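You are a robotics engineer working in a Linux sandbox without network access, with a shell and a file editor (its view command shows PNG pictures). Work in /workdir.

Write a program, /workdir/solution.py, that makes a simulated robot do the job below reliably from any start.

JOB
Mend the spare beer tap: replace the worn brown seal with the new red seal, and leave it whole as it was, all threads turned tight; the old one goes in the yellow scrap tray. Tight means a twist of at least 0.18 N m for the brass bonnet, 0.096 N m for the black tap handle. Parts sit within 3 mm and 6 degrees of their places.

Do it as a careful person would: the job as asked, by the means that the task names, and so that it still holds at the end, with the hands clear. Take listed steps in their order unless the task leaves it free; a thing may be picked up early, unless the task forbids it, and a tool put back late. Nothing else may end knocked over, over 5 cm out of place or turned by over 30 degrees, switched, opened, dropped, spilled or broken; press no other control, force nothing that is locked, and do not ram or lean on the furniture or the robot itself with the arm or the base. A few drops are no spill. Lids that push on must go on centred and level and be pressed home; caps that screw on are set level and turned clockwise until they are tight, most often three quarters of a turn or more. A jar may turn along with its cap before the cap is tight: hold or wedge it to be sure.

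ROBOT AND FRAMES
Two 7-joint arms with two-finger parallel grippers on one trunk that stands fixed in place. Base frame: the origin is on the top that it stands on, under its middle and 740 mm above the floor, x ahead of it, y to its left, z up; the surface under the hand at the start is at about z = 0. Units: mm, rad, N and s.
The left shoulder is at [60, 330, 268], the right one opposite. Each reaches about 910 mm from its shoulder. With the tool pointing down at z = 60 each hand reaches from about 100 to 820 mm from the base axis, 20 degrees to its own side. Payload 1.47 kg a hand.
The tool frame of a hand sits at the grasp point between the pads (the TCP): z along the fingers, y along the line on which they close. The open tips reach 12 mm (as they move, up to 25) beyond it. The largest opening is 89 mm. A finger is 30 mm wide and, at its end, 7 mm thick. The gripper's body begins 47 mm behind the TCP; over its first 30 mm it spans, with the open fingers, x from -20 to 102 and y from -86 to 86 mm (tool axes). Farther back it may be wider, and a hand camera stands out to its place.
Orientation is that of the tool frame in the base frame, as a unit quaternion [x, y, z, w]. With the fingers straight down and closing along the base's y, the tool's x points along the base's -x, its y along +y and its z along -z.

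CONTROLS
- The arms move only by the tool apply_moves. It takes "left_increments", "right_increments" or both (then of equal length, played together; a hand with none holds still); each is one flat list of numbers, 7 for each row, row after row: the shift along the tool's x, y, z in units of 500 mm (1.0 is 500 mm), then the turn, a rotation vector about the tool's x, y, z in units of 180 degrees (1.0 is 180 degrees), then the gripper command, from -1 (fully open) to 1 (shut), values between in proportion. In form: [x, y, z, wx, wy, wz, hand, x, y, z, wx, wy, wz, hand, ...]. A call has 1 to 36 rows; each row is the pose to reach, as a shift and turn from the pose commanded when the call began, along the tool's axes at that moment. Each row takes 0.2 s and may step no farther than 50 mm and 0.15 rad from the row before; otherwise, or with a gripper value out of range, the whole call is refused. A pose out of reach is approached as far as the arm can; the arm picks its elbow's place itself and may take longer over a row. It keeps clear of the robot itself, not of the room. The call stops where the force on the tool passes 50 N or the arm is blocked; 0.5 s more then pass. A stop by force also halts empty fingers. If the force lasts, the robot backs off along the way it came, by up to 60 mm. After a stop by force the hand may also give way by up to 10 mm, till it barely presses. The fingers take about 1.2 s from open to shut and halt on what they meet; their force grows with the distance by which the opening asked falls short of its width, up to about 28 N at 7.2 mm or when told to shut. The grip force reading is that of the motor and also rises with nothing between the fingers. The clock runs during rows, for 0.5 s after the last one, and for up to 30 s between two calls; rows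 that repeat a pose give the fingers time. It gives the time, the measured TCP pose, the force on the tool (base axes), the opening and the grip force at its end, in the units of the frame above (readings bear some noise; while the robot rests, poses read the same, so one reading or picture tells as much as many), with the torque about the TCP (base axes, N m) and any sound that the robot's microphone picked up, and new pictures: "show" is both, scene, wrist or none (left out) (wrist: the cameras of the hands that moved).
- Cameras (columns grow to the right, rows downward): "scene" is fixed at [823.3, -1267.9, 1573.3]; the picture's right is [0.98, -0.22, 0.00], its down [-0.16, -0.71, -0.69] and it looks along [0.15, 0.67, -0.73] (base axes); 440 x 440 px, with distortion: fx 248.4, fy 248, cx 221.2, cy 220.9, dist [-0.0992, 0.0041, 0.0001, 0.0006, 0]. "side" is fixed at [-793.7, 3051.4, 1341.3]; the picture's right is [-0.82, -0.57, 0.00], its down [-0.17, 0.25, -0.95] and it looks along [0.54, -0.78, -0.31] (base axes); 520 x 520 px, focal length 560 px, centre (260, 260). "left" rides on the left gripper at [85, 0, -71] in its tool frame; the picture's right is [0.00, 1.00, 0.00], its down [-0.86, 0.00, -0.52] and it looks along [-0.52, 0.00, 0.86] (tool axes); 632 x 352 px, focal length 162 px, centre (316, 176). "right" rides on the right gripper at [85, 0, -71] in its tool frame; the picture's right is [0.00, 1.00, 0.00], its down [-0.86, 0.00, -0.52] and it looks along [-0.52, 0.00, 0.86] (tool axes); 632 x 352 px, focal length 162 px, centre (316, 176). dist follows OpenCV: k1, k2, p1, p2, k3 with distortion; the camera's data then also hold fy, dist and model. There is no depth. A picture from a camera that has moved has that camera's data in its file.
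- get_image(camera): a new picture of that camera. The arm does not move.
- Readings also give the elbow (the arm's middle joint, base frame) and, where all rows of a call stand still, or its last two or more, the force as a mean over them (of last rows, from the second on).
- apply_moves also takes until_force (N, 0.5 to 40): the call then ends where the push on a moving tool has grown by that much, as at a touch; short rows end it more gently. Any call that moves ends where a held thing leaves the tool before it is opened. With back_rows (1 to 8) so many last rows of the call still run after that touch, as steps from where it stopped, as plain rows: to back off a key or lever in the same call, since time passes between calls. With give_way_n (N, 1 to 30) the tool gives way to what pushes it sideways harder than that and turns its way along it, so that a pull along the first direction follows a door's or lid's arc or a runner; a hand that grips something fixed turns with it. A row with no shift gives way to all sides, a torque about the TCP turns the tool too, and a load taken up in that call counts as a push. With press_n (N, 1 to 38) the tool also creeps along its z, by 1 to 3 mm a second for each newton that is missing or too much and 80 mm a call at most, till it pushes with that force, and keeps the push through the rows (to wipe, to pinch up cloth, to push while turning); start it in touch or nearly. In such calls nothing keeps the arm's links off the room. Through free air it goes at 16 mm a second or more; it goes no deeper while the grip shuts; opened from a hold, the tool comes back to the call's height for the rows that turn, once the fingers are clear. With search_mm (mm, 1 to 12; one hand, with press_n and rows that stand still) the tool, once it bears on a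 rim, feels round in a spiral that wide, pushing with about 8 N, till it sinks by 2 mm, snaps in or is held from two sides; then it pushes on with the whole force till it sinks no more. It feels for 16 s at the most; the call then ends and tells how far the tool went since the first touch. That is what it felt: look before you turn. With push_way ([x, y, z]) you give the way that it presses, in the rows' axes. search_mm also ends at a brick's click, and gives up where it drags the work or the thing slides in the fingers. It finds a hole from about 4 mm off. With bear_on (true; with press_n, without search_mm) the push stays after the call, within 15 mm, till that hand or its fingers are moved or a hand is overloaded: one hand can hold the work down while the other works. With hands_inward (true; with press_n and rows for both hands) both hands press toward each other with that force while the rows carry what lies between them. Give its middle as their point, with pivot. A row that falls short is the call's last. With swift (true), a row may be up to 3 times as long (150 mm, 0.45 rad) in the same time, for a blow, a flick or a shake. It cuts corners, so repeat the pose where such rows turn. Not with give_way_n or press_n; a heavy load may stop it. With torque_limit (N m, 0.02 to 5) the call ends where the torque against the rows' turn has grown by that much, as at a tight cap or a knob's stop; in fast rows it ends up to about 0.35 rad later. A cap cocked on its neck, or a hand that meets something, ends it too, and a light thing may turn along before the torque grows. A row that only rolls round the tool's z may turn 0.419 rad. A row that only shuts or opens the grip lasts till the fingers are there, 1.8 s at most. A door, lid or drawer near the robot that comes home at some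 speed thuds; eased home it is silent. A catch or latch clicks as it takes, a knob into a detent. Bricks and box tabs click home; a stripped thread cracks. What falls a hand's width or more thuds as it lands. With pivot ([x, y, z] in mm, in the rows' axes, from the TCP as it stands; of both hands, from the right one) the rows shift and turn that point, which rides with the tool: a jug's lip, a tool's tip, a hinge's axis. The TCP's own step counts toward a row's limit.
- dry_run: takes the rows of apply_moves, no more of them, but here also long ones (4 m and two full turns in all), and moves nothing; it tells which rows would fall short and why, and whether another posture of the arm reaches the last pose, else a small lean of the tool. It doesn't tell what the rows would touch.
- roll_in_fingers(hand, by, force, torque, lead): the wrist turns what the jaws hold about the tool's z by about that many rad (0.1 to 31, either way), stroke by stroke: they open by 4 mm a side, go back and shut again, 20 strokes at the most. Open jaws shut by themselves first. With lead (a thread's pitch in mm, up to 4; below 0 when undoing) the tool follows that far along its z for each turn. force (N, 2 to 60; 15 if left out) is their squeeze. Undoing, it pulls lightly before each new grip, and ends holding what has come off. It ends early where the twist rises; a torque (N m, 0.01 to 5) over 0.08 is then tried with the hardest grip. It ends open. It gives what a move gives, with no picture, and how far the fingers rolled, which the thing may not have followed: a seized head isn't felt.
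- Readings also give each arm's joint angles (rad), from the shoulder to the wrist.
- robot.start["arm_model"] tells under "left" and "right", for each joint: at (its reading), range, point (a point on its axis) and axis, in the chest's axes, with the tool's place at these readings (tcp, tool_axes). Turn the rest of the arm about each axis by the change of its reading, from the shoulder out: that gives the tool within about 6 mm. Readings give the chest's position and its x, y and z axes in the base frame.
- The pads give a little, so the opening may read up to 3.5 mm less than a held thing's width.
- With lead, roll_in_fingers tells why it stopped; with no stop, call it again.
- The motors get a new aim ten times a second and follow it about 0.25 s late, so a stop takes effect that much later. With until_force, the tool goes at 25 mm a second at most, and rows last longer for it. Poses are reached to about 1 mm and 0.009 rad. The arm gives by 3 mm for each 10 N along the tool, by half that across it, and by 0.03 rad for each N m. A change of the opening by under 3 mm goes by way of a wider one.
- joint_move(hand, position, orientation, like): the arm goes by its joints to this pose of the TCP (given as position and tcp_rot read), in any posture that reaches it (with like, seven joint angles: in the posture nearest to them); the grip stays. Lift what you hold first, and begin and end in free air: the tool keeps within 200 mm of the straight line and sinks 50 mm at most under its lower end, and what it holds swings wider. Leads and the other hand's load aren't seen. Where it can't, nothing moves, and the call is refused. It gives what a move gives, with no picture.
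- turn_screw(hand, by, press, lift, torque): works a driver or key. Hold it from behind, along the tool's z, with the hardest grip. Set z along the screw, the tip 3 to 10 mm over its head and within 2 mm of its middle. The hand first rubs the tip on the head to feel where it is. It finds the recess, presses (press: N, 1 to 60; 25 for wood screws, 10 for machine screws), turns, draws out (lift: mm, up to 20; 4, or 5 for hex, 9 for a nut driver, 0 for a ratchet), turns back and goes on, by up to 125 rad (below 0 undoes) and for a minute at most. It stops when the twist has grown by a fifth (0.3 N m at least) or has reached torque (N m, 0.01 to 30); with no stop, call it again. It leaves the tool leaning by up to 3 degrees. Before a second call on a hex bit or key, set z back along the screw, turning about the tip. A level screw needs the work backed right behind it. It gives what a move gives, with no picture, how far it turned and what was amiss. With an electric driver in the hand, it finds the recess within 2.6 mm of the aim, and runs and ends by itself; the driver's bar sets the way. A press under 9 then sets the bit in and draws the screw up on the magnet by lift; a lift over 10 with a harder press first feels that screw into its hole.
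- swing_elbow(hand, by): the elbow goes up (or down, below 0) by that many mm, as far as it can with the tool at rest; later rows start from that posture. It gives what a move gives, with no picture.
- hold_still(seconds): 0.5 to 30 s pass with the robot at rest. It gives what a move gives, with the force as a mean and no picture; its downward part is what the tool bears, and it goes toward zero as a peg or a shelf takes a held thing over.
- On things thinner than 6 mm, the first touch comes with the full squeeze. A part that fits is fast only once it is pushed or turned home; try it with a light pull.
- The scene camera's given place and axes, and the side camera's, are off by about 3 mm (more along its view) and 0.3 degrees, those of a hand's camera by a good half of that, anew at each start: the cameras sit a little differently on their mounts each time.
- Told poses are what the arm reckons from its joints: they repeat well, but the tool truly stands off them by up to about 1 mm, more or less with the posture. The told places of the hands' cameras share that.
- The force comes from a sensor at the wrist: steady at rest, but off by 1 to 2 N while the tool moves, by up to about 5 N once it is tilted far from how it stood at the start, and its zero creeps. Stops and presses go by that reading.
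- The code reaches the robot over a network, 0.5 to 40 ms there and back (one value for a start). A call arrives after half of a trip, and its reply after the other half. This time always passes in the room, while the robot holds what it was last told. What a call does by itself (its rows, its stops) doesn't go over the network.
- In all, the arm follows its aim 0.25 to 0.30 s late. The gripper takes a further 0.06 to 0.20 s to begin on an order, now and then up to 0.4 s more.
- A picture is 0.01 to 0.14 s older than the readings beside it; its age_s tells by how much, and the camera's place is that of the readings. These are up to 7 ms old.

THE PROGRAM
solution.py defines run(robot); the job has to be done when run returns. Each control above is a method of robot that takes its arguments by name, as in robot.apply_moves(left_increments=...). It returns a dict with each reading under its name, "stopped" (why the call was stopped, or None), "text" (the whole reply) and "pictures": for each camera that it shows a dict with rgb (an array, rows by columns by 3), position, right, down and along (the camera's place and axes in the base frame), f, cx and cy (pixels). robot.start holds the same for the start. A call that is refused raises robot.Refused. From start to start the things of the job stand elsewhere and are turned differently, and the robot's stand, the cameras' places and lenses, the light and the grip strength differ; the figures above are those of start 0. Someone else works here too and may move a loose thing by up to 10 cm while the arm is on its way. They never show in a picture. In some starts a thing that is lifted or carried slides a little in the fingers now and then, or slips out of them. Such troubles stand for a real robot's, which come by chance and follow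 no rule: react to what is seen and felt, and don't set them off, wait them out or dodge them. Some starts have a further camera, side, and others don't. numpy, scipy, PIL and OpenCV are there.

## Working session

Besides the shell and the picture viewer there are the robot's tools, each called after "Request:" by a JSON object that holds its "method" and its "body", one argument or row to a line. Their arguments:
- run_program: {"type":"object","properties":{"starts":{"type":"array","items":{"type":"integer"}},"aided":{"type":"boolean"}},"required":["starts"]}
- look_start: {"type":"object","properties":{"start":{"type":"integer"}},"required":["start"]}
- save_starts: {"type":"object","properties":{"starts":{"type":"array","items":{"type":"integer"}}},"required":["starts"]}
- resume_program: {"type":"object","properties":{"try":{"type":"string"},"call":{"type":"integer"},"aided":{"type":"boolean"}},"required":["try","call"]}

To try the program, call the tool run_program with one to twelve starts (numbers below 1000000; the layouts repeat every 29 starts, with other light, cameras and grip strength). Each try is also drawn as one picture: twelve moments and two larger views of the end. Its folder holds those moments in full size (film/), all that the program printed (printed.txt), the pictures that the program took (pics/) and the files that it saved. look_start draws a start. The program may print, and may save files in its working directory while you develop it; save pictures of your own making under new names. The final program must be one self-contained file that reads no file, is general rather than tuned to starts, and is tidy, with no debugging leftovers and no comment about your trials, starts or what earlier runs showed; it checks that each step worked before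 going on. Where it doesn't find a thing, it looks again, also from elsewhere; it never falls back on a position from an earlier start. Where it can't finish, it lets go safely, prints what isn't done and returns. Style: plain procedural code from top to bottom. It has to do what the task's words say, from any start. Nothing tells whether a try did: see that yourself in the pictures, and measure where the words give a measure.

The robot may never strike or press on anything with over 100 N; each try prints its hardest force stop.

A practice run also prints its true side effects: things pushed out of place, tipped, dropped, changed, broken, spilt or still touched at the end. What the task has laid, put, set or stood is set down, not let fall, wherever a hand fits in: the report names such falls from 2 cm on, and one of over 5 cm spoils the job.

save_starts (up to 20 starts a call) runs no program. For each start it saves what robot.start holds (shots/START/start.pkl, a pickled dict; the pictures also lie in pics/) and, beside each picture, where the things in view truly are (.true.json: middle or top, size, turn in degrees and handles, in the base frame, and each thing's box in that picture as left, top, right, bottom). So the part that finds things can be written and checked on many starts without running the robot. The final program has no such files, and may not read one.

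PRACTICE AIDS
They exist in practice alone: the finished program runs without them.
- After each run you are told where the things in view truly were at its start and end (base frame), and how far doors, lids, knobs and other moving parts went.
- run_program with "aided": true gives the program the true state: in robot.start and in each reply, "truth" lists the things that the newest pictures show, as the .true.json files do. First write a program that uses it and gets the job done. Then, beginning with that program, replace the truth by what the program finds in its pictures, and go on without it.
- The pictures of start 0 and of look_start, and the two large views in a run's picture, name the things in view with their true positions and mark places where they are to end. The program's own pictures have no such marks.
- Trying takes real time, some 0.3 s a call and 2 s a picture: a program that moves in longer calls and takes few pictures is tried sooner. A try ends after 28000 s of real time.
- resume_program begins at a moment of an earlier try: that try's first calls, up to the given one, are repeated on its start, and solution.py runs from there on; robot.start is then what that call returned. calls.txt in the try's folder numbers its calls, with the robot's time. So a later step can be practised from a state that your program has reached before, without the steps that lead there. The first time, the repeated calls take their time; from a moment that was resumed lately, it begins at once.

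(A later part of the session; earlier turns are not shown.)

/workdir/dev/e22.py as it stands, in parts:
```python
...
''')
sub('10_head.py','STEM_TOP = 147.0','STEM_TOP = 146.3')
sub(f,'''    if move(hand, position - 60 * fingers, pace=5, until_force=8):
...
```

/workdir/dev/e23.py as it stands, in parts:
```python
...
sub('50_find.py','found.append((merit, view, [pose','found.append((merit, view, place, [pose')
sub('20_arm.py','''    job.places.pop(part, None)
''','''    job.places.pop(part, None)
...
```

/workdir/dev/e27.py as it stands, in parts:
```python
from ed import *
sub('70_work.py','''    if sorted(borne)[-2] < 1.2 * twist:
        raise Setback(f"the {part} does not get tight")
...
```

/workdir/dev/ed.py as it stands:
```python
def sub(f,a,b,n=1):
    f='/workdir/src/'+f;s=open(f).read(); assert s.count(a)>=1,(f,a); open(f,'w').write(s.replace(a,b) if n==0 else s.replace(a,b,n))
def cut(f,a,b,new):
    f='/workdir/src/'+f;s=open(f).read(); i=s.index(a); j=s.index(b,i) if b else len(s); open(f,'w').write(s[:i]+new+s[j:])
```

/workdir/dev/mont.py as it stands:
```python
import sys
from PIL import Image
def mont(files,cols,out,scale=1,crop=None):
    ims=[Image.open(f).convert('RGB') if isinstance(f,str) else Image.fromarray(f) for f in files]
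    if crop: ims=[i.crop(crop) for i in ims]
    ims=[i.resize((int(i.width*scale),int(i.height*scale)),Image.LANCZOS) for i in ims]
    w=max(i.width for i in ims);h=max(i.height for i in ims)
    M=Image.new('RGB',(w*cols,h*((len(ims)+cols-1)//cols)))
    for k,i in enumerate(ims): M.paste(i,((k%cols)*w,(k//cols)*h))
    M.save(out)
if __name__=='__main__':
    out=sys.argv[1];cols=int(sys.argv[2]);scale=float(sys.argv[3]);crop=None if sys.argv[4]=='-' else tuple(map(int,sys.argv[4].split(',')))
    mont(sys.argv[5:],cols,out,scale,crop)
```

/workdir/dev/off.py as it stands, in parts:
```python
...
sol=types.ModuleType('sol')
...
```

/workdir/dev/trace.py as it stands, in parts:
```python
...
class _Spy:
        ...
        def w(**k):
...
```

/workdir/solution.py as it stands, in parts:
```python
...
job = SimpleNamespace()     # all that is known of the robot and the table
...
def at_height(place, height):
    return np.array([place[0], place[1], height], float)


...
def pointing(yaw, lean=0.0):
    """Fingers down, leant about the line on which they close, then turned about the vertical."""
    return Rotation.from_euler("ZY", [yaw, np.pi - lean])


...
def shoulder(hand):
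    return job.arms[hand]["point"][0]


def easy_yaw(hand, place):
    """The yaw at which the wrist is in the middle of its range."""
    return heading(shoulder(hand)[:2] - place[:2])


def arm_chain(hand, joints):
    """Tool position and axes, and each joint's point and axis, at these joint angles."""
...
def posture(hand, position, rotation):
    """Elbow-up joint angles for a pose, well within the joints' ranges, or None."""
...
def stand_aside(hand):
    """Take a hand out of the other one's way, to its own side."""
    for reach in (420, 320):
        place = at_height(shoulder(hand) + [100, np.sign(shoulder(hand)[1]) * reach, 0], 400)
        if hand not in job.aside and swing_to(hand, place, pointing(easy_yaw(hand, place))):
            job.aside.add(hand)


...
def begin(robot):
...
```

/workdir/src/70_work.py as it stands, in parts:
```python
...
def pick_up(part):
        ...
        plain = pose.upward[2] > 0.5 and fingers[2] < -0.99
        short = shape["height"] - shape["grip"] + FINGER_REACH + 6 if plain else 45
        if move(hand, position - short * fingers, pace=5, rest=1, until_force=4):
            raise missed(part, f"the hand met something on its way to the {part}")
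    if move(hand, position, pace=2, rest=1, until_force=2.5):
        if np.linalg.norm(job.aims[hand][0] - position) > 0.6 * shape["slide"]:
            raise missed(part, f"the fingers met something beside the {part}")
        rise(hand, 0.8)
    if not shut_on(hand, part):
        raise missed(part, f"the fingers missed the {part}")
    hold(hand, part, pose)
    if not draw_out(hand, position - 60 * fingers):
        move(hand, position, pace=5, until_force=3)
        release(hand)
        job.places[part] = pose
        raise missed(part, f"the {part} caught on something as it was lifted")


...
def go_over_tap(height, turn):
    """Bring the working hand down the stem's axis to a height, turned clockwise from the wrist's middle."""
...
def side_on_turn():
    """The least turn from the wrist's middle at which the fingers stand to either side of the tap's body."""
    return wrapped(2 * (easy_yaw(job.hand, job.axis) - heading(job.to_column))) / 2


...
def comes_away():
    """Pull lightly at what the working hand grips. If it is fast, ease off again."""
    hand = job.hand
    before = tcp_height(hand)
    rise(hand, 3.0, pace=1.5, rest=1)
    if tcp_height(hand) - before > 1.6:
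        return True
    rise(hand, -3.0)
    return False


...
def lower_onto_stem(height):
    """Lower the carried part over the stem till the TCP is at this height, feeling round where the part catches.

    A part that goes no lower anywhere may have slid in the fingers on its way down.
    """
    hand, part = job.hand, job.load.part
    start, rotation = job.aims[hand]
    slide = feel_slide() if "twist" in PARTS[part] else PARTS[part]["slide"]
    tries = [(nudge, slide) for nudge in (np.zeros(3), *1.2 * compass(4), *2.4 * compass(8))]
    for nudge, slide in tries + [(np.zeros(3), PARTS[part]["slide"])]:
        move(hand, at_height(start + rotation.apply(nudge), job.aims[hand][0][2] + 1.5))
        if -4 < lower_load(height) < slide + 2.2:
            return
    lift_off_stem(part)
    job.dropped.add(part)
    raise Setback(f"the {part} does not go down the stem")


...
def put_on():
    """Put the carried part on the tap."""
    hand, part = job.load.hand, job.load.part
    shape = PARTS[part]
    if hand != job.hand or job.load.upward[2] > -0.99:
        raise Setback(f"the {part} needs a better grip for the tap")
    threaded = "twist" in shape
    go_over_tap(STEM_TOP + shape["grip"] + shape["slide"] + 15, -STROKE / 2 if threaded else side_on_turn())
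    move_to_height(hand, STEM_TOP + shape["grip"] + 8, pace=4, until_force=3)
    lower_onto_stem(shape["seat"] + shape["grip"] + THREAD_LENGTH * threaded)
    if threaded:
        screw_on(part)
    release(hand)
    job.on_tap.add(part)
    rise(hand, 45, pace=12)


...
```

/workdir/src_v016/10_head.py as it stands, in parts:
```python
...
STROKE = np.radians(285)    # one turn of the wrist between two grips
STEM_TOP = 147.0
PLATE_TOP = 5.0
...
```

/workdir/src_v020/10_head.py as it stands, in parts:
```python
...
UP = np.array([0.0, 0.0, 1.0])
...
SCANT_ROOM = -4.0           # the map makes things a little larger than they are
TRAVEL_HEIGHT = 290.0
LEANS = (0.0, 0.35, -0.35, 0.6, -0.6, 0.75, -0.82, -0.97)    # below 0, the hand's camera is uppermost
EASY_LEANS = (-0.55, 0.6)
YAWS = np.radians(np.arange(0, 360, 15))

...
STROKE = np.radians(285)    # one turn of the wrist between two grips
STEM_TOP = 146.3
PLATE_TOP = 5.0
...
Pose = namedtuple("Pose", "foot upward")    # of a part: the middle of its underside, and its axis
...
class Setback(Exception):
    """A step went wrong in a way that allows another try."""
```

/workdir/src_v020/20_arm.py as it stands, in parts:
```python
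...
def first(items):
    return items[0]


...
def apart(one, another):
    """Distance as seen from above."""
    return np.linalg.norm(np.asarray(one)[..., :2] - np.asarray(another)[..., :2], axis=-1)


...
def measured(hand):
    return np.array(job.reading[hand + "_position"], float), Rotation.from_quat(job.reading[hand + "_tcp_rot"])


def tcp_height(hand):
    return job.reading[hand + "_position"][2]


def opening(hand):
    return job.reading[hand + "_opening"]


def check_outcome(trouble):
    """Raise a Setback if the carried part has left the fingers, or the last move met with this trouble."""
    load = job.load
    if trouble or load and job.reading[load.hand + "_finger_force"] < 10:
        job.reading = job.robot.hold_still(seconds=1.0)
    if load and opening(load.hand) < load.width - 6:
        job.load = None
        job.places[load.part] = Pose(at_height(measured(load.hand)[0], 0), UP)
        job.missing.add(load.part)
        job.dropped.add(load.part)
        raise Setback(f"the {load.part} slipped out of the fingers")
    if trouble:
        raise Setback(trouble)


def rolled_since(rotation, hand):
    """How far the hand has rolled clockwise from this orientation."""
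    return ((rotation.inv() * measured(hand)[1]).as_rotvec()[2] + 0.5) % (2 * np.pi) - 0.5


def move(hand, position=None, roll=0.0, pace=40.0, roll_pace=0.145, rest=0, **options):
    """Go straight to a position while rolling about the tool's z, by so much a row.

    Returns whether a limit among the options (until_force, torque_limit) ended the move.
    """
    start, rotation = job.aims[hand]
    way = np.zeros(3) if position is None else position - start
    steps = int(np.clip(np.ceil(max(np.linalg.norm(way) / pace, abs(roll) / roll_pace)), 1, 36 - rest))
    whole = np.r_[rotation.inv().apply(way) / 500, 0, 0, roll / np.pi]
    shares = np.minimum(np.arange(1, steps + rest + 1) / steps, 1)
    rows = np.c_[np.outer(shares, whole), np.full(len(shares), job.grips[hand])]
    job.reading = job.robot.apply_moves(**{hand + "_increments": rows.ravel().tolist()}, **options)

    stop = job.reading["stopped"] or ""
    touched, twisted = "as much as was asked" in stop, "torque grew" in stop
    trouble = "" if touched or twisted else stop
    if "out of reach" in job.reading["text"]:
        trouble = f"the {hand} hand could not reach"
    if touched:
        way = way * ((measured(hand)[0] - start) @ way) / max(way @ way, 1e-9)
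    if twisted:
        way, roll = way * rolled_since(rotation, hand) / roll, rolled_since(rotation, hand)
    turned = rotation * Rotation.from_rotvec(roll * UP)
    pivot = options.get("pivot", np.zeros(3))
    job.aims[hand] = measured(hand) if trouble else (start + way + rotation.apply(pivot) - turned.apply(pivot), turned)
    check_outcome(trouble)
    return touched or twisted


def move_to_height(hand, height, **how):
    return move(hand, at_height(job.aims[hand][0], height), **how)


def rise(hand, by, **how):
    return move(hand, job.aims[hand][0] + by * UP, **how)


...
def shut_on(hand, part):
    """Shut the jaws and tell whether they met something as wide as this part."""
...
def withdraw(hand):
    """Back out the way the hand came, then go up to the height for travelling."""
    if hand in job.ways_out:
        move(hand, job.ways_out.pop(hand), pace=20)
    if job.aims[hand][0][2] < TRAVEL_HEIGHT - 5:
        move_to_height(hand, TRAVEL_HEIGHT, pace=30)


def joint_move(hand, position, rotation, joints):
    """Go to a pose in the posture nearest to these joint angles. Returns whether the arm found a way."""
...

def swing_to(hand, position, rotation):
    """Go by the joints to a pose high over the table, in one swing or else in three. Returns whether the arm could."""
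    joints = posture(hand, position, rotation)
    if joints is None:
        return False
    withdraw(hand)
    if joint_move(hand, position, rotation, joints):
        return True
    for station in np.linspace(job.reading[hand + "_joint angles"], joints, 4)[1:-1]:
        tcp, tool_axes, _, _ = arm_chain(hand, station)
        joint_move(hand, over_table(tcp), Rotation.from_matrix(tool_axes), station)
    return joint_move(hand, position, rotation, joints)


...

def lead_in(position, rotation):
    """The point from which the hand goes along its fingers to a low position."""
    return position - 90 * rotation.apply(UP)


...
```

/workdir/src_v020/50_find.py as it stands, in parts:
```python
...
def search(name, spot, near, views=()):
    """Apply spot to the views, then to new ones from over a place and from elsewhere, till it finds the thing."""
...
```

View /workdir/view/leaf54.png

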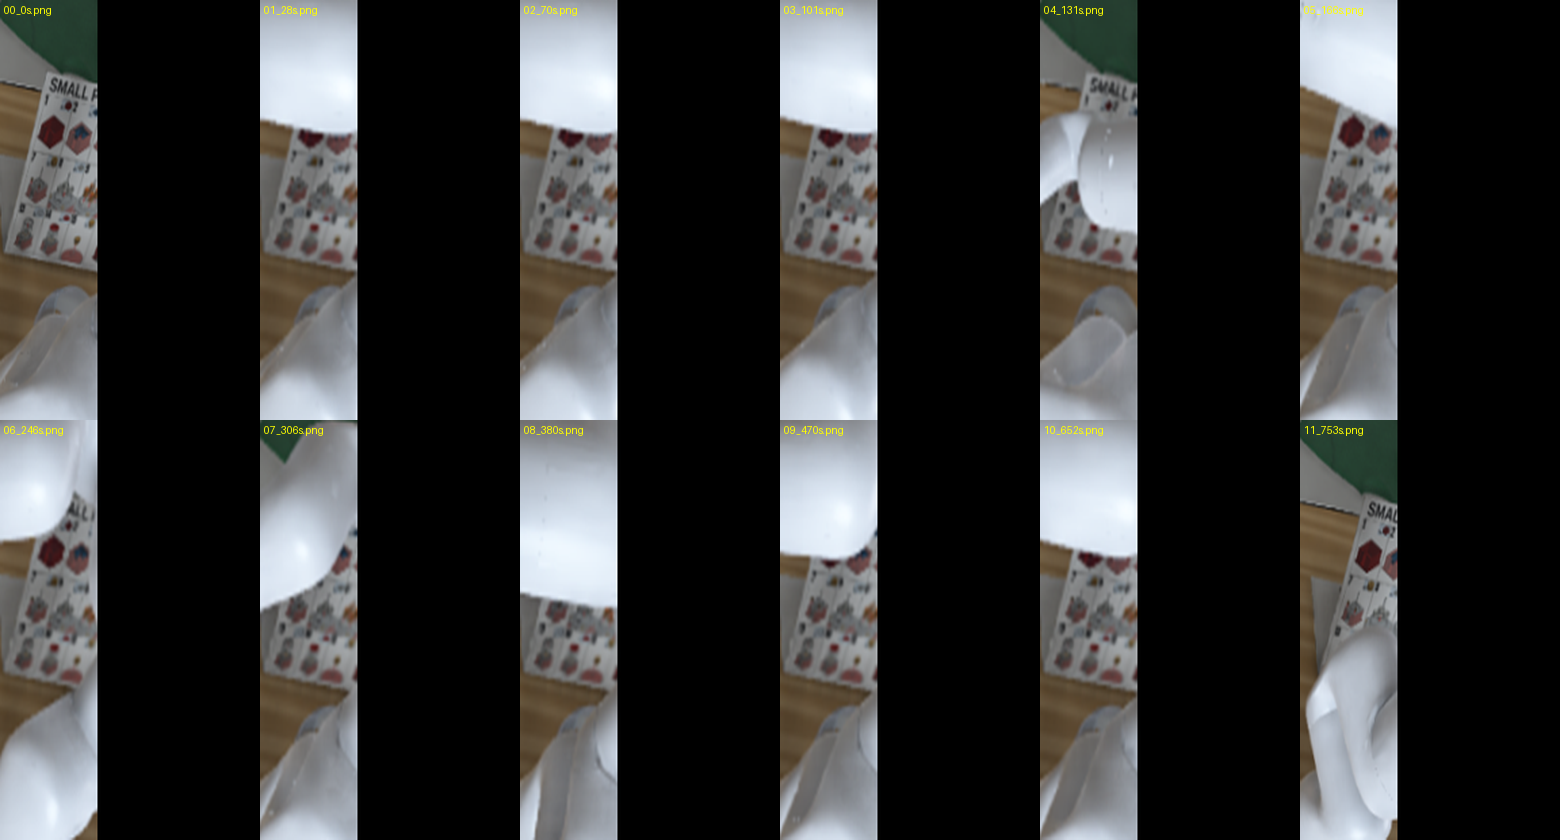

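```bash
cd /workdir; cat > dev/leaf.py <<'EOF'

def run(robot):
    begin(robot)
    def leaf(tag):
        r=robot.get_image(camera='scene')
        print(tag,[(t['name'],t['centre'],t.get('size'),t['yaw']) for t in r['truth'] if 'leaflet' in t['name']])
    leaf('before')
    hand='right'
    q0=np.array(job.reading['right_joint angles']) if 'right_joint angles' in job.reading else None
    print(q0, job.reading.get('right_position'))
    place = at_height(shoulder(hand) + [100, np.sign(shoulder(hand)[1]) * 420, 0], 400)
    q1=posture(hand,place,pointing(easy_yaw(hand,place)))
    for q in np.linspace(q0,q1,11): print(np.round(arm_chain(hand,q)[0]))
    stand_aside(hand)
    print(job.reading['text'])
    leaf('after')
EOF
cat src/*.py dev/leaf.py > solution.py; tail -8 runs/021_start54/calls.txt; ls dev
```

```text
423 741.8 s get_image
424 744.3 s joint_move
425 744.3 s get_image
426 746.9 s joint_move
427 746.9 s get_image
428 749.4 s joint_move
429 749.4 s get_image
430 753.4 s joint_move
aid.py
an.py
drop.py
ds.py
ds2.py
e1.py
e2.py
e20.py
e21.py
e22.py
e23.py
e24.py
e25.py
e26.py
e27.py
e3.py
e4.py
e5.py
e6.py
e7.py
e8.py
e9.py
ed.py
ends.py
leaf.py
lib.py
mk.sh
mont.py
off.py
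ov.py
solution_v020.py
sp.sh
summ.py
t1.py
t10.py
t11.py
t12.py
t13.py
t14.py
t15.py
t16.py
t17.py
t18.py
t19.py
t2.py
t20.py
t21.py
t22.py
t23.py
t24.py
t25.py
t26.py
t27.py
t28.py
t29.py
t3.py
t30.py
t31.py
t32.py
t33.py
t4.py
t5.py
t6.py
t7.py
t8.py
t9.py
trace.py
x1.py
x2.py
```

Request:
{"method": "resume_program", "body": {
  "try": "021_start54",
  "call": 428,
  "aided": true
}}

```text
start 54: the program ran to its end; ended at 753 s after 3 calls; force stops 0; side effects: none; picture: runs/022_start54/film.png
truly, at the start (base frame, mm): new red seal middle [326.0, 2.0, 4.0], turned -50.0 degrees; brass bonnet middle [280.0, 90.0, 114.0], turned -90.0 degrees; black tap handle middle [280.0, 90.0, 186.0], turned -90.0 degrees; scrap tray top [250.0, 269.0, 4.0], turned -96.0 degrees; yellow scrap tray middle [250.0, 269.0, 13.0], turned -96.0 degrees
truly, at the end (base frame, mm): brass bonnet middle [280.0, 90.0, 114.0], turned -50.0 degrees; black tap handle middle [280.0, 90.0, 186.0], turned 30.0 degrees; worn brown seal middle [250.0, 268.0, 8.0], turned -109.0 degrees; scrap tray top [250.0, 269.0, 4.0], turned -96.0 degrees; blue salt shaker middle [180.0, 805.0, 32.0], turned -90.0 degrees; red vendor lid middle [180.0, -685.0, 16.0], turned -90.0 degrees; peanut vendor leaflet middle [405.0, -631.0, 133.0], turned -91.0 degrees; egg stand foot middle [300.0, 670.0, 65.0], turned -90.0 degrees; clear globe middle [180.0, -510.0, 46.0], turned -90.0 degrees; boiled egg middle [338.0, 896.0, 35.0], turned -90.0 degrees; black gasket middle [-10.0, -685.0, 4.0], turned -90.0 degrees; short brass stem middle [180.0, 535.0, 17.0], turned -90.0 degrees; pulp egg flat middle [270.0, 930.0, 9.0], turned -90.0 degrees
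before []
[ 1.278  0.602 -0.026  0.97   0.012  1.567 -2.307] [250.5, 268.5, 309.7]
[251. 269. 310.]
[390. 186. 325.]
[499.  72. 339.]
[571. -63. 352.]
[ 604. -208.  363.]
[ 598. -351.  373.]
[ 555. -482.  382.]
[ 481. -593.  388.]
[ 385. -677.  394.]
[ 275. -729.  398.]
[ 160. -750.  400.]
time: 753.3
left_position: [160.4, 749.9, 400.2]
left_tcp_rot: [0.784, 0.621, 0.0, 0.001]
left_wrist_force: [-0.7, 0.5, 0.1]
left_moment: [-0.07, -0.14, 0.0]
left_opening: 60.0
left_finger_force: 0.1
left_joint angles: [-1.34, -0.127, 0.003, 1.686, 0.002, 1.585, 0.003]
left_elbow: [63.8, 343.9, 565.3]
right_position: [159.3, -750.2, 400.2]
right_tcp_rot: [0.784, -0.621, 0.001, 0.0]
right_wrist_force: [0.7, 0.6, 0.5]
right_moment: [-0.08, 0.1, -0.02]
right_opening: 40.4
right_finger_force: 0.0
right_joint angles: [-1.332, -0.131, -0.007, 1.689, 0.0, 1.581, 0.0]
right_elbow: [62.9, -343.0, 564.9]
chest position: [-0.1, 0.1, 268.0]
chest axes: [[1.0, -0.0001, 0.0], [0.0001, 1.0, 0.0], [0.0, 0.0, 1.0]]
head pan, tilt: [0.147, 1.025]
after [('peanut vendor leaflet', [405.0, -631.0, 133.0], [420.0, 193.0, 265.0], -91.0)]
```

View /workdir/runs/022_start54/film.png

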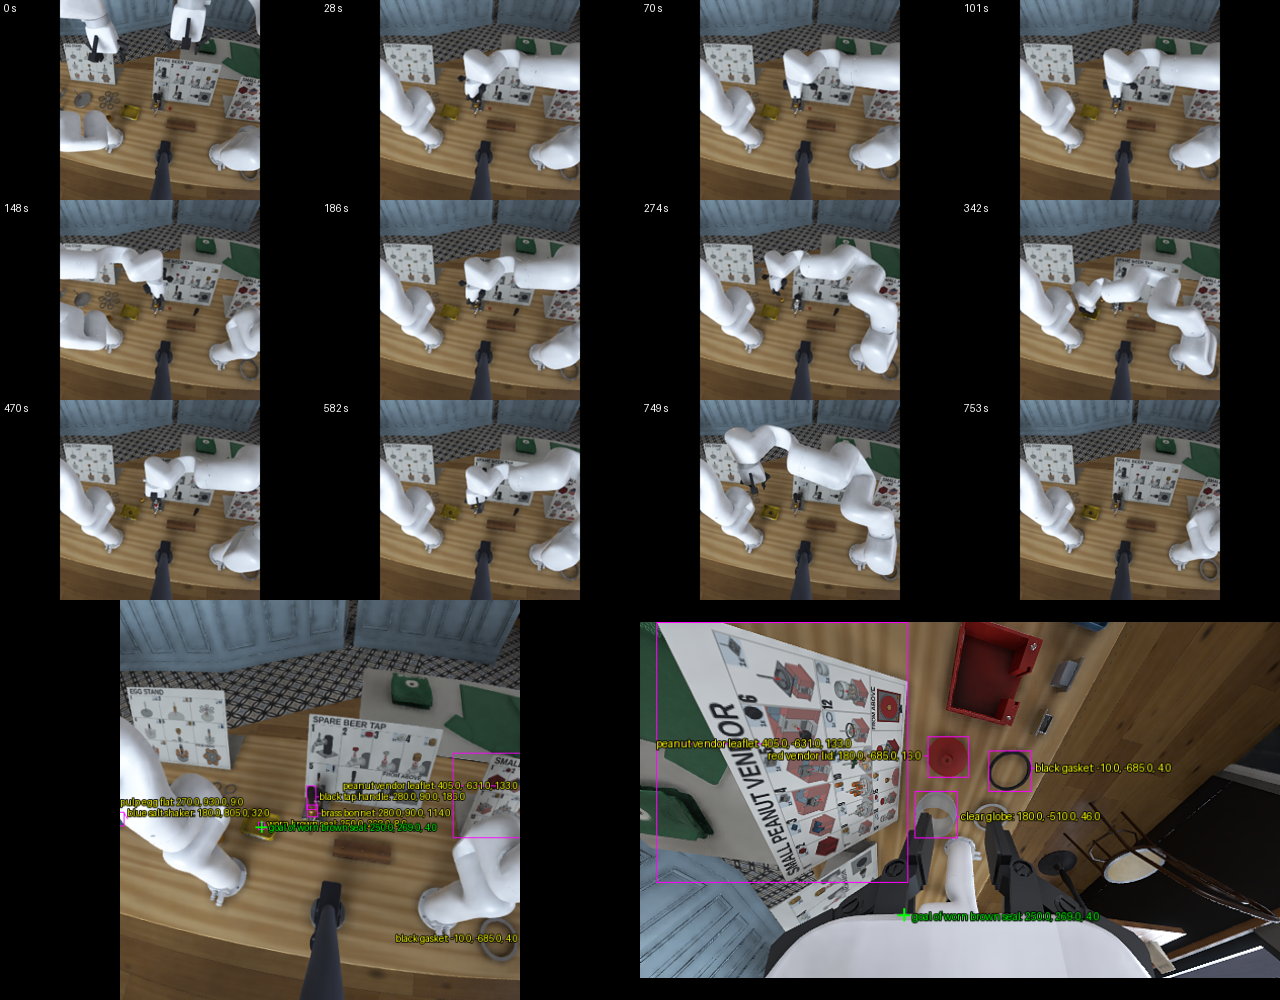

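```bash
cd /workdir; ls runs/022_start54 runs/022_start54/film; cat runs/022_start54/calls.txt | tail -5
```

```text
runs/022_start54:
calls.txt
film
film.png
pics
printed.txt
solution.py

runs/022_start54/film:
00_0s.png
01_28s.png
02_70s.png
03_101s.png
04_148s.png
05_186s.png
06_274s.png
07_342s.png
08_470s.png
09_582s.png
10_749s.png
11_753s.png
427 746.9 s get_image
428 749.4 s joint_move
429 749.4 s get_image
430 753.3 s joint_move
431 753.3 s get_image
```

```bash
cd /workdir; cat > dev/t34.py <<'EOF'
import glob,re,sys
for part in ('handle','bonnet'):
  print(part)
  for f in sorted(glob.glob('/workdir/runs/'+sys.argv[1]+'/trace.txt')):
    g=None;c=[];out=[]
    for l in open(f):
        if f' {part}:' not in l: 
            if l.startswith('#####') and g and 'tight' not in l: out.append((g,c,l.strip()[19:]));g=None
            continue
        m=re.search(r'\[([-\d.]+), ([-\d.]+), ([-\d.]+)\] e .* F \[([-\d.]+), ([-\d.]+), ([-\d.]+)\]',l)
        if not m: continue
        z=float(m[3]);fz=float(m[6])
        if 'feel_slide/lower_load' in l and 'TOUCH' in l: g=z;c=[]
        elif 'lower_onto_stem/lower_load' in l and 'TOUCH' in l and g: c.append(round(g-z,1))
        elif 'put_on/screw_on ' in l and g: c.append(f's{g-z:.1f}/{fz}')
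        elif 'comes_away' in l and g: c.append(f'c{g-z:.1f}/{fz}');out.append((g,c));g=None
    for o in out: print(' ',f.split('/')[3].replace('_start','_'),o[0],*o[1][-9:],*o[2:])
EOF
python3 dev/t34.py '0[12]*' | awk '/^bonnet/{exit} {print}'
```

```text
handle
  017_11 224.9 -0.1 0.0 1.6 1.2 4.8 s4.8/2.4 s6.1/2.0 s6.1/0.0 c6.1/-6.3
  017_21 240.5 4.8 5.0 s5.0/2.8 s6.1/3.8 s6.1/1.9 c6.1/-4.2
  017_4 225.0 0.0 -0.1 1.2 0.8 4.8 s4.8/2.7 s5.6/3.6 s5.6/1.3 c5.6/-5.5
  017_8 224.6 0.5 1.0 1.8 4.9 s4.9/2.8 s5.9/3.7 s5.9/0.8 c5.9/-5.9
  018_0 225.0 5.1 s5.1/1.1 s6.0/1.7 s6.0/-0.3 c6.0/-6.4
  018_1 224.7 1.7 1.6 5.0 s5.0/2.0 s6.1/3.1 s6.1/0.9 c6.1/-5.6
  018_17 225.0 4.8 s4.8/2.5 s5.9/3.4 s5.9/0.6 c5.9/-6.6
  018_5 225.1 4.8 s4.8/2.1 s6.0/2.8 s6.0/0.4 c6.0/-5.8
  018_7 225.5 2.0 1.9 s2.1/-0.5 s5.1/-2.1 s5.0/-4.2 c5.0/-9.9
  018_9 224.8 5.2 s5.2/2.6 s6.1/4.0 s6.1/1.1 c6.1/-5.0
  019_31 225.1 2.5 1.3 5.3 s5.3/2.9 s6.2/3.5 s6.2/1.3 c6.2/-5.0
  019_32 225.1 5.0 s5.1/2.0 s6.1/2.7 s6.1/0.4 c6.0/-6.0
  019_35 225.1 5.2 s5.2/2.7 s6.2/3.7 s6.2/1.1 c6.2/-5.8
  019_41 224.8 4.9 s5.0/3.9 s6.2/5.0 s6.2/1.6 c6.2/-6.1
  019_42 225.2 1.7 1.7 s3.4/-1.4 s4.9/-1.8 s4.9/-4.4 c4.9/-9.6
  019_43 224.9 5.1 s5.1/2.5 s6.3/3.3 s6.3/1.1 c6.3/-3.9
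  019_44 225.0 1.1 1.5 5.0 s5.0/2.2 s5.9/3.4 s5.9/0.9 c5.9/-5.7
  019_45 225.1 5.1 s5.1/3.0 s5.9/3.2 s5.9/1.5 c5.8/-6.8
  019_47 225.2 1.5 2.4 1.5 4.8 s4.8/1.8 s5.7/2.5 s5.7/0.1 c5.7/-6.3
  019_48 226.4 5.0 s5.0/2.4 s6.0/3.3 s6.0/0.8 c6.0/-6.1
  019_51 225.1 5.3 s5.3/2.4 s6.2/2.8 s6.2/0.8 c6.2/-5.5
  021_52 225.0 1.0 1.4 4.8 s4.8/2.3 s6.0/3.0 s6.0/0.3 c6.0/-6.1
  021_54 225.0 5.0 s5.0/3.3 s6.0/4.9 s6.0/2.6 c6.0/-5.3
  021_55 225.0 1.6 1.8 s1.8/2.3 s3.3/-0.7 s2.0/-0.4 c-1.1/-0.5
  021_55 231.9 -5.3 -5.2 -5.2 -5.3 -5.4 s-5.4/2.7 s-5.4/5.7 s-5.4/4.0 c-7.0/-0.6
  021_56 224.4 5.1 s5.1/2.6 s5.8/2.9 s5.8/0.6 c5.8/-5.7
```

```bash
cd /workdir; python3 dev/t34.py '0[12]*' | awk '/^bonnet/{p=1} p{print}'
```

```text
bonnet
  018_0 177.0 41.4 s41.4/1.5 s42.7/1.7 s42.7/-0.7 c42.7/-7.0
  018_1 176.9 41.5 s41.5/2.4 s43.0/2.5 s43.0/0.5 c43.0/-5.8
  018_17 177.2 41.8 s41.8/2.9 s42.6/3.0 s42.6/0.6 c42.6/-7.6
  018_5 176.4 41.7 s41.7/2.8 s43.2/4.2 s43.2/1.3 c43.2/-7.6
  018_7 177.7 41.8 s41.8/2.6 s43.1/3.0 s43.1/0.6 c43.1/-6.4
  018_9 177.5 41.8 s41.8/1.2 s42.8/2.3 s42.8/-0.1 c42.8/-7.1
  019_31 181.2 41.5 41.6 s41.6/2.5 s42.8/3.3 s42.8/0.8 c42.8/-5.8
  019_32 177.3 42.0 s42.0/2.2 s42.9/2.4 s42.9/-0.1 c42.9/-7.0
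  019_35 177.1 41.6 s41.6/3.0 s42.7/3.5 s42.7/0.7 c42.7/-6.5
  019_41 177.9 41.5 s41.5/2.8 s42.9/5.2 s42.9/2.7 c42.9/-4.8
  019_42 176.7 41.6 s41.6/2.5 s43.1/3.7 s43.1/1.0 c43.1/-6.8
  019_43 177.3 42.0 s42.0/2.1 s43.1/2.5 s43.1/0.3 c43.1/-5.8
  019_44 178.9 34.3 41.5 41.5 s41.5/2.2 s42.7/3.2 s42.7/1.0 c42.7/-5.4
  019_45 176.9 38.7 38.6 38.7 38.9 s38.9/1.4 s39.9/1.9 s39.9/-0.4 c39.8/-7.3
  019_47 177.3 41.4 s41.4/1.9 s42.7/2.3 s42.7/-0.2 c42.6/-6.7
  019_48 177.1 41.7 s41.7/2.6 s42.8/3.1 s42.8/0.4 c42.8/-6.4
  019_49 177.0 37.3 35.4 37.0 36.2 34.5 33.8 31.7 37.0 35.2  the bonnet does not go down the stem.
  019_51 177.3 41.7 s41.8/3.1 s42.9/3.1 s42.9/0.4 c42.9/-6.4
  021_52 177.0 41.5 s41.5/2.0 s42.6/2.8 s42.5/0.3 c42.5/-6.6
  021_54 177.0 41.6 s41.6/2.9 s42.9/3.3 s42.9/0.7 c42.9/-5.4
  021_55 177.0 41.7 s41.7/2.7 s42.9/3.4 s42.9/0.6 c42.9/-7.1
  021_56 176.8 41.5 s41.5/2.9 s42.7/2.9 s42.7/0.7 c42.6/-6.1
```

```bash
cd /workdir/dev; cat > e28.py <<'EOF'
from ed import *
sub('10_head.py','TRAVEL_HEIGHT = 290.0\n','TRAVEL_HEIGHT = 290.0\nSWING_HEIGHT = 400.0        # for wide swings of an arm, and for standing aside\nSWING_REACH = 430.0\n')
sub('10_head.py','STEM_TOP = 146.3','STEM_TOP = 147.0')
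cut('20_arm.py','def check_outcome','def rolled_since','''def lose(part, place):
    """Note that a part is gone and has to be looked for, at this place first."""
    job.load = None
    job.on_tap.discard(part)
    job.places[part] = Pose(at_height(place, 0), UP)
    job.missing.add(part)
    job.dropped.add(part)


def check_outcome(trouble):
    """Raise a Setback if the carried part has left the fingers, or the last move met with this trouble."""
    load = job.load
    if trouble or load and job.reading[load.hand + "_finger_force"] < 10:
        job.reading = job.robot.hold_still(seconds=1.0)
    if load and opening(load.hand) < load.width - 6:
        lose(load.part, measured(load.hand)[0])
        raise Setback(f"the {load.part} slipped out of the fingers")
    if trouble:
        raise Setback(trouble)


''')
sub('20_arm.py','''        way = way * ((measured(hand)[0] - start) @ way) / max(way @ way, 1e-9)
''','''        gone = measured(hand)[0] - start
        way = way * (gone @ way) / max(way @ way, 1e-9)
        if np.linalg.norm(gone - way) > 0.9:    # the hand has given way to the side
            way = gone
''')
cut('20_arm.py','def swing_to','def lead_in','''def stations(hand, position, joints, least_legs):
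    """(position, rotation, joint angles) that split a swing into legs which neither bow out far nor dip."""
    start = np.array(job.reading[hand + "_joint angles"])
    bow = arm_chain(hand, (start + joints) / 2)[0] - (measured(hand)[0] + position) / 2
    legs = int(np.ceil(np.sqrt(max(np.linalg.norm(bow[:2]) / 80, -bow[2] / 20, least_legs ** 2))))
    for station in np.linspace(start, joints, legs + 1)[1:-1]:
        tcp, tool_axes, _, _ = arm_chain(hand, station)
        drawn_in = shoulder(hand) + (tcp - shoulder(hand)) * min(1, SWING_REACH / apart(tcp, shoulder(hand)))
        yield at_height(drawn_in, SWING_HEIGHT), Rotation.from_matrix(tool_axes), station


def swing_to(hand, position, rotation):
    """Go by the joints to a pose high over the table. Returns whether the arm could."""
    joints = posture(hand, position, rotation)
    if joints is None:
        return False
    withdraw(hand)
    for least_legs in (1, 3):
        for station in stations(hand, position, joints, least_legs):
            joint_move(hand, *station)
        if joint_move(hand, position, rotation, joints):
            return True
    return False


def stand_aside(hand):
    """Take a hand out of the other one's way, to its own side."""
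    for reach in (420, 320):
        place = at_height(shoulder(hand) + [100, np.sign(shoulder(hand)[1]) * reach, 0], SWING_HEIGHT)
        if hand not in job.aside and swing_to(hand, place, pointing(easy_yaw(hand, place))):
            job.aside.add(hand)


''')
sub('70_work.py','''    if not shut_on(hand, part):
        raise Setback(f"the fingers missed the {part}")
    return zero''','''    if not shut_on(hand, part):
        lose(part, job.axis)
        raise Setback(f"the {part} is not at its place on the tap")
    return zero''')
sub('70_work.py','''    rise(hand, 3.0, pace=1.5, rest=1)
    if tcp_height(hand) - before > 1.6:
        return True
    rise(hand, -3.0)
''','''    move_to_height(hand, before + 3, pace=1.5, rest=1)
    if tcp_height(hand) - before > 1.4:
        return True
    move_to_height(hand, before)
''')
sub('70_work.py','''    go_over_tap(STEM_TOP + shape["grip"] + shape["slide"] + 15, -STROKE / 2 if threaded else side_on_turn())
    move_to_height(hand, STEM_TOP + shape["grip"] + 8, pace=4, until_force=3)
''','''    go_over_tap(STEM_TOP + shape["grip"] + shape["slide"] + 9, -STROKE / 2 if threaded else side_on_turn())
''')
sub('70_work.py','< slide + 2.2:','< slide + 1:')
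EOF
python3 e28.py; cd ..; dev/mk.sh dev; cat dev/off.py | head -40; grep -h "comes_away" runs/0{19,21}_*/trace.txt | grep unscrew | head -12 | cut -c1-170
```

```text
1506 solution.py
import sys,glob,pickle,json,time,types
import numpy as np,cv2
sys.path.insert(0,'/workdir/dev')
from mont import mont
sol=types.ModuleType('sol')
exec(compile(''.join(open(f).read() for f in sorted(glob.glob('/workdir/src/*.py'))),'sol','exec'),sol.__dict__)
job=sol.job
np.set_printoptions(suppress=True,precision=2,linewidth=200)
def truth(s):
    th={}
    for f in glob.glob(f'/workdir/shots/{s}/pics/*.true.json'):
        for t in json.load(open(f))['things']: th[t['name']]=t
    return th
def start(s):
    st=pickle.load(open(f'/workdir/shots/{s}/start.pkl','rb'));sol.begin(types.SimpleNamespace(start=st));return st
def records(d):
    out=[]
    with open(d+'/views.pkl','rb') as f:
        while True:
            try: r=pickle.load(f)
            except Exception: break
            out.append(r)
    return out
def view_of(r):
    job.reading=r['reading'];p=dict(r['pic']);p['rgb']=cv2.imdecode(p['rgb'],1);return sol.make_view(r['hand'],p)
def rundir(s,pat='01[23]'): return sorted(glob.glob(f'/workdir/runs/{pat}_start{s}'))[-1]
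def mapped(s,pat='01[23]'):
    st=start(s%29);R=records(rundir(s,pat));V=[sol.make_view(h,st['pictures'][h]) for h in sol.HANDS]
    V+=[view_of(r) for r in R if 'find_tap' in r['names']]
    job.axis=np.array(truth(s%29)['brass bonnet']['centre'][:2]);job.to_column=np.array([1.,0]);job.hand=R[-1]['hand']
    for v in V: sol.add_to_map(v)
    return R,V
def mapim(z=3):
    im=cv2.applyColorMap((np.sqrt(job.heights/270)*255).astype(np.uint8),cv2.COLORMAP_TURBO)
    i,j=sol.cell_of(job.axis);im[i,j]=255
    for p in job.places.values(): im[sol.cell_of(p.foot)]=(255,0,255)
    j=max(j,100)
    return cv2.resize(im[:150,j-100:j+100,::-1][::-1,::-1].copy(),None,fx=z,fy=z,interpolation=0)
def draw(v,part,foot,up=None,size=(90,120),z=6):
    up=sol.UP if up is None else up
35 61.1 l handle:take_off/unscrew/comes_away [279.5, -60.2, 217.0] e 0.0 -98.3 F [1.6, -2.4, -5.8] Mz 0.0 op 26.8 27.4  
36 61.9 l handle:take_off/unscrew/comes_away [279.5, -60.3, 217.0] e 0.1 -98.3 F [0.1, 0.2, -0.4] Mz 0.0 op 26.8 27.2  
41 76.4 l handle:take_off/unscrew/comes_away [279.5, -60.1, 218.0] e 0.1 -98.3 F [1.7, -2.1, -6.1] Mz 0.02 op 26.8 28.2  
42 77.2 l handle:take_off/unscrew/comes_away [279.5, -60.2, 218.0] e 0.1 -98.3 F [0.1, 0.5, -0.6] Mz 0.02 op 26.8 28.2  
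47 91.7 l handle:take_off/unscrew/comes_away [279.4, -60.0, 219.2] e -0.0 -98.1 F [1.9, -2.1, -6.3] Mz 0.01 op 26.8 27.7  
48 92.5 l handle:take_off/unscrew/comes_away [279.5, -60.0, 219.2] e 0.1 -98.2 F [0.2, 0.3, -0.8] Mz 0.0 op 26.8 28.5  
53 107.1 l handle:take_off/unscrew/comes_away [279.0, -59.6, 223.7] e -0.1 -97.9 F [0.2, 0.3, -0.7] Mz 0.01 op 26.8 27.8  
108 198.8 l bonnet:take_off/unscrew/comes_away [279.6, -60.0, 131.5] e -0.1 -98.1 F [2.1, -3.1, -6.4] Mz 0.03 op 33.2 28.0  
109 199.6 l bonnet:take_off/unscrew/comes_away [279.6, -60.0, 131.5] e -0.1 -98.1 F [0.3, 0.5, -0.2] Mz 0.0 op 33.2 27.5  
114 214.1 l bonnet:take_off/unscrew/comes_away [279.7, -59.7, 133.0] e -0.1 -98.0 F [2.0, -2.9, -6.1] Mz 0.01 op 33.2 28.3  
115 214.9 l bonnet:take_off/unscrew/comes_away [279.7, -59.7, 133.0] e -0.1 -98.1 F [0.3, 0.4, 0.1] Mz 0.02 op 33.2 28.1  
120 229.4 l bonnet:take_off/unscrew/comes_away [279.6, -59.7, 134.3] e -0.2 -98.1 F [2.2, -2.7, -6.3] Mz 0.01 op 33.2 28.5  
```

```bash
cd /workdir; grep -n "def lose\|def stations\|SWING_HEIGHT\|slide + 1:" src/*.py; cat > dev/t35.py <<'EOF'
from off import *
import re,collections
from scipy.spatial.transform import Rotation as R
start(0)
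cnt=collections.Counter();worst=[]
for f in sorted(glob.glob('/workdir/runs/'+sys.argv[1]+'/trace.txt')):
    last={}
    for l in open(f):
        m=re.match(r'(\d+) [\d.]+ (\w) (.*?) \[([-\d.]+), ([-\d.]+), ([-\d.]+)\] e ([-\d.]+) ([-\d.]+)',l)
        if not m: continue
        hand='left' if m[2]=='l' else 'right'
        p=np.array([float(m[i]) for i in (4,5,6)]);rot=R.from_euler('xyz',[0,float(m[7]),float(m[8])],degrees=True)*R.from_quat([0,1,0,0])
        if 'joint_move' in m[3] and hand in last:
            q0=sol.posture(hand,*last[hand]);q1=sol.posture(hand,p,rot)
            if q0 is not None and q1 is not None:
                job.reading=dict(job.reading);job.reading[hand+'_joint angles']=q0;job.reading[hand+'_position']=last[hand][0]
                S=list(sol.stations(hand,p,q1,1));cnt[len(S)]+=1
                qs=[q0]+[sol.posture(hand,a,b) for a,b,c in S]+[q1];ps=[last[hand][0]]+[a for a,b,c in S]+[p]
                if any(q is None for q in qs): cnt['nopost']+=1;print('nopost',f[14:25],m[1],ps);continue
                for i in range(len(qs)-1):
                    path=np.array([sol.arm_chain(hand,q)[0] for q in np.linspace(qs[i],qs[i+1],9)]);line=np.linspace(ps[i],ps[i+1],9)
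                    worst.append((np.linalg.norm(path-line,axis=1).max(),path[:,2].min(),path[:,0].max(),f[14:25],m[1]))
        last[hand]=(p,rot)
print(cnt)
for k,rev in ((0,True),(1,False),(2,True)): print(*[tuple(round(x) if not isinstance(x,str) else x for x in w) for w in sorted(worst,key=lambda w:w[k],reverse=rev)[:5]])
EOF
cd dev; python3 t35.py '01[6-9]*'
```

```text
src/10_head.py:26:SWING_HEIGHT = 400.0        # for wide swings of an arm, and for standing aside
src/20_arm.py:93:def lose(part, place):
src/20_arm.py:231:def stations(hand, position, joints, least_legs):
src/20_arm.py:239:        yield at_height(drawn_in, SWING_HEIGHT), Rotation.from_matrix(tool_axes), station
src/20_arm.py:259:        place = at_height(shoulder(hand) + [100, np.sign(shoulder(hand)[1]) * reach, 0], SWING_HEIGHT)
src/70_work.py:286:        if -4 < lower_load(height) < slide + 1:
Counter({0: 2165, 1: 485, 2: 30})
(107, 290, 501, '018_start12', '424') (96, 291, 574, '017_start10', '103') (95, 289, 522, '019_start49', '70') (95, 309, 546, '017_start25', '184') (95, 309, 546, '017_start25', '192')
(24, 270, 330, '018_start5/', '241') (24, 270, 513, '017_start28', '212') (20, 271, 585, '018_start3/', '362') (27, 271, 409, '018_start12', '364') (33, 271, 410, '018_start12', '524')
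(49, 290, 612, '018_start3/', '197') (20, 275, 610, '018_start12', '456') (44, 290, 610, '018_start12', '448') (20, 275, 610, '018_start12', '302') (46, 290, 609, '018_start12', '146')
```

```bash
cd /workdir/dev; python3 -c "
from ed import *
sub('20_arm.py','-bow[2] / 20','-bow[2] / 10')"; python3 t35.py '01[6-9]*'; cd ..; dev/mk.sh dev
```

```text
Counter({0: 1901, 1: 721, 2: 57, 3: 1})
(96, 291, 574, '017_start10', '103') (95, 289, 522, '019_start49', '70') (95, 309, 546, '017_start25', '184') (95, 309, 546, '017_start25', '192') (94, 310, 546, '017_start25', '231')
(59, 272, 585, '018_start3/', '354') (58, 272, 586, '018_start3/', '493') (11, 280, 463, '017_start27', '299') (11, 280, 463, '017_start27', '290') (50, 280, 571, '018_start3/', '469')
(49, 290, 612, '018_start3/', '197') (9, 290, 610, '018_start12', '456') (44, 290, 610, '018_start12', '448') (9, 290, 610, '018_start12', '302') (46, 290, 609, '018_start12', '146')
1506 solution.py
```

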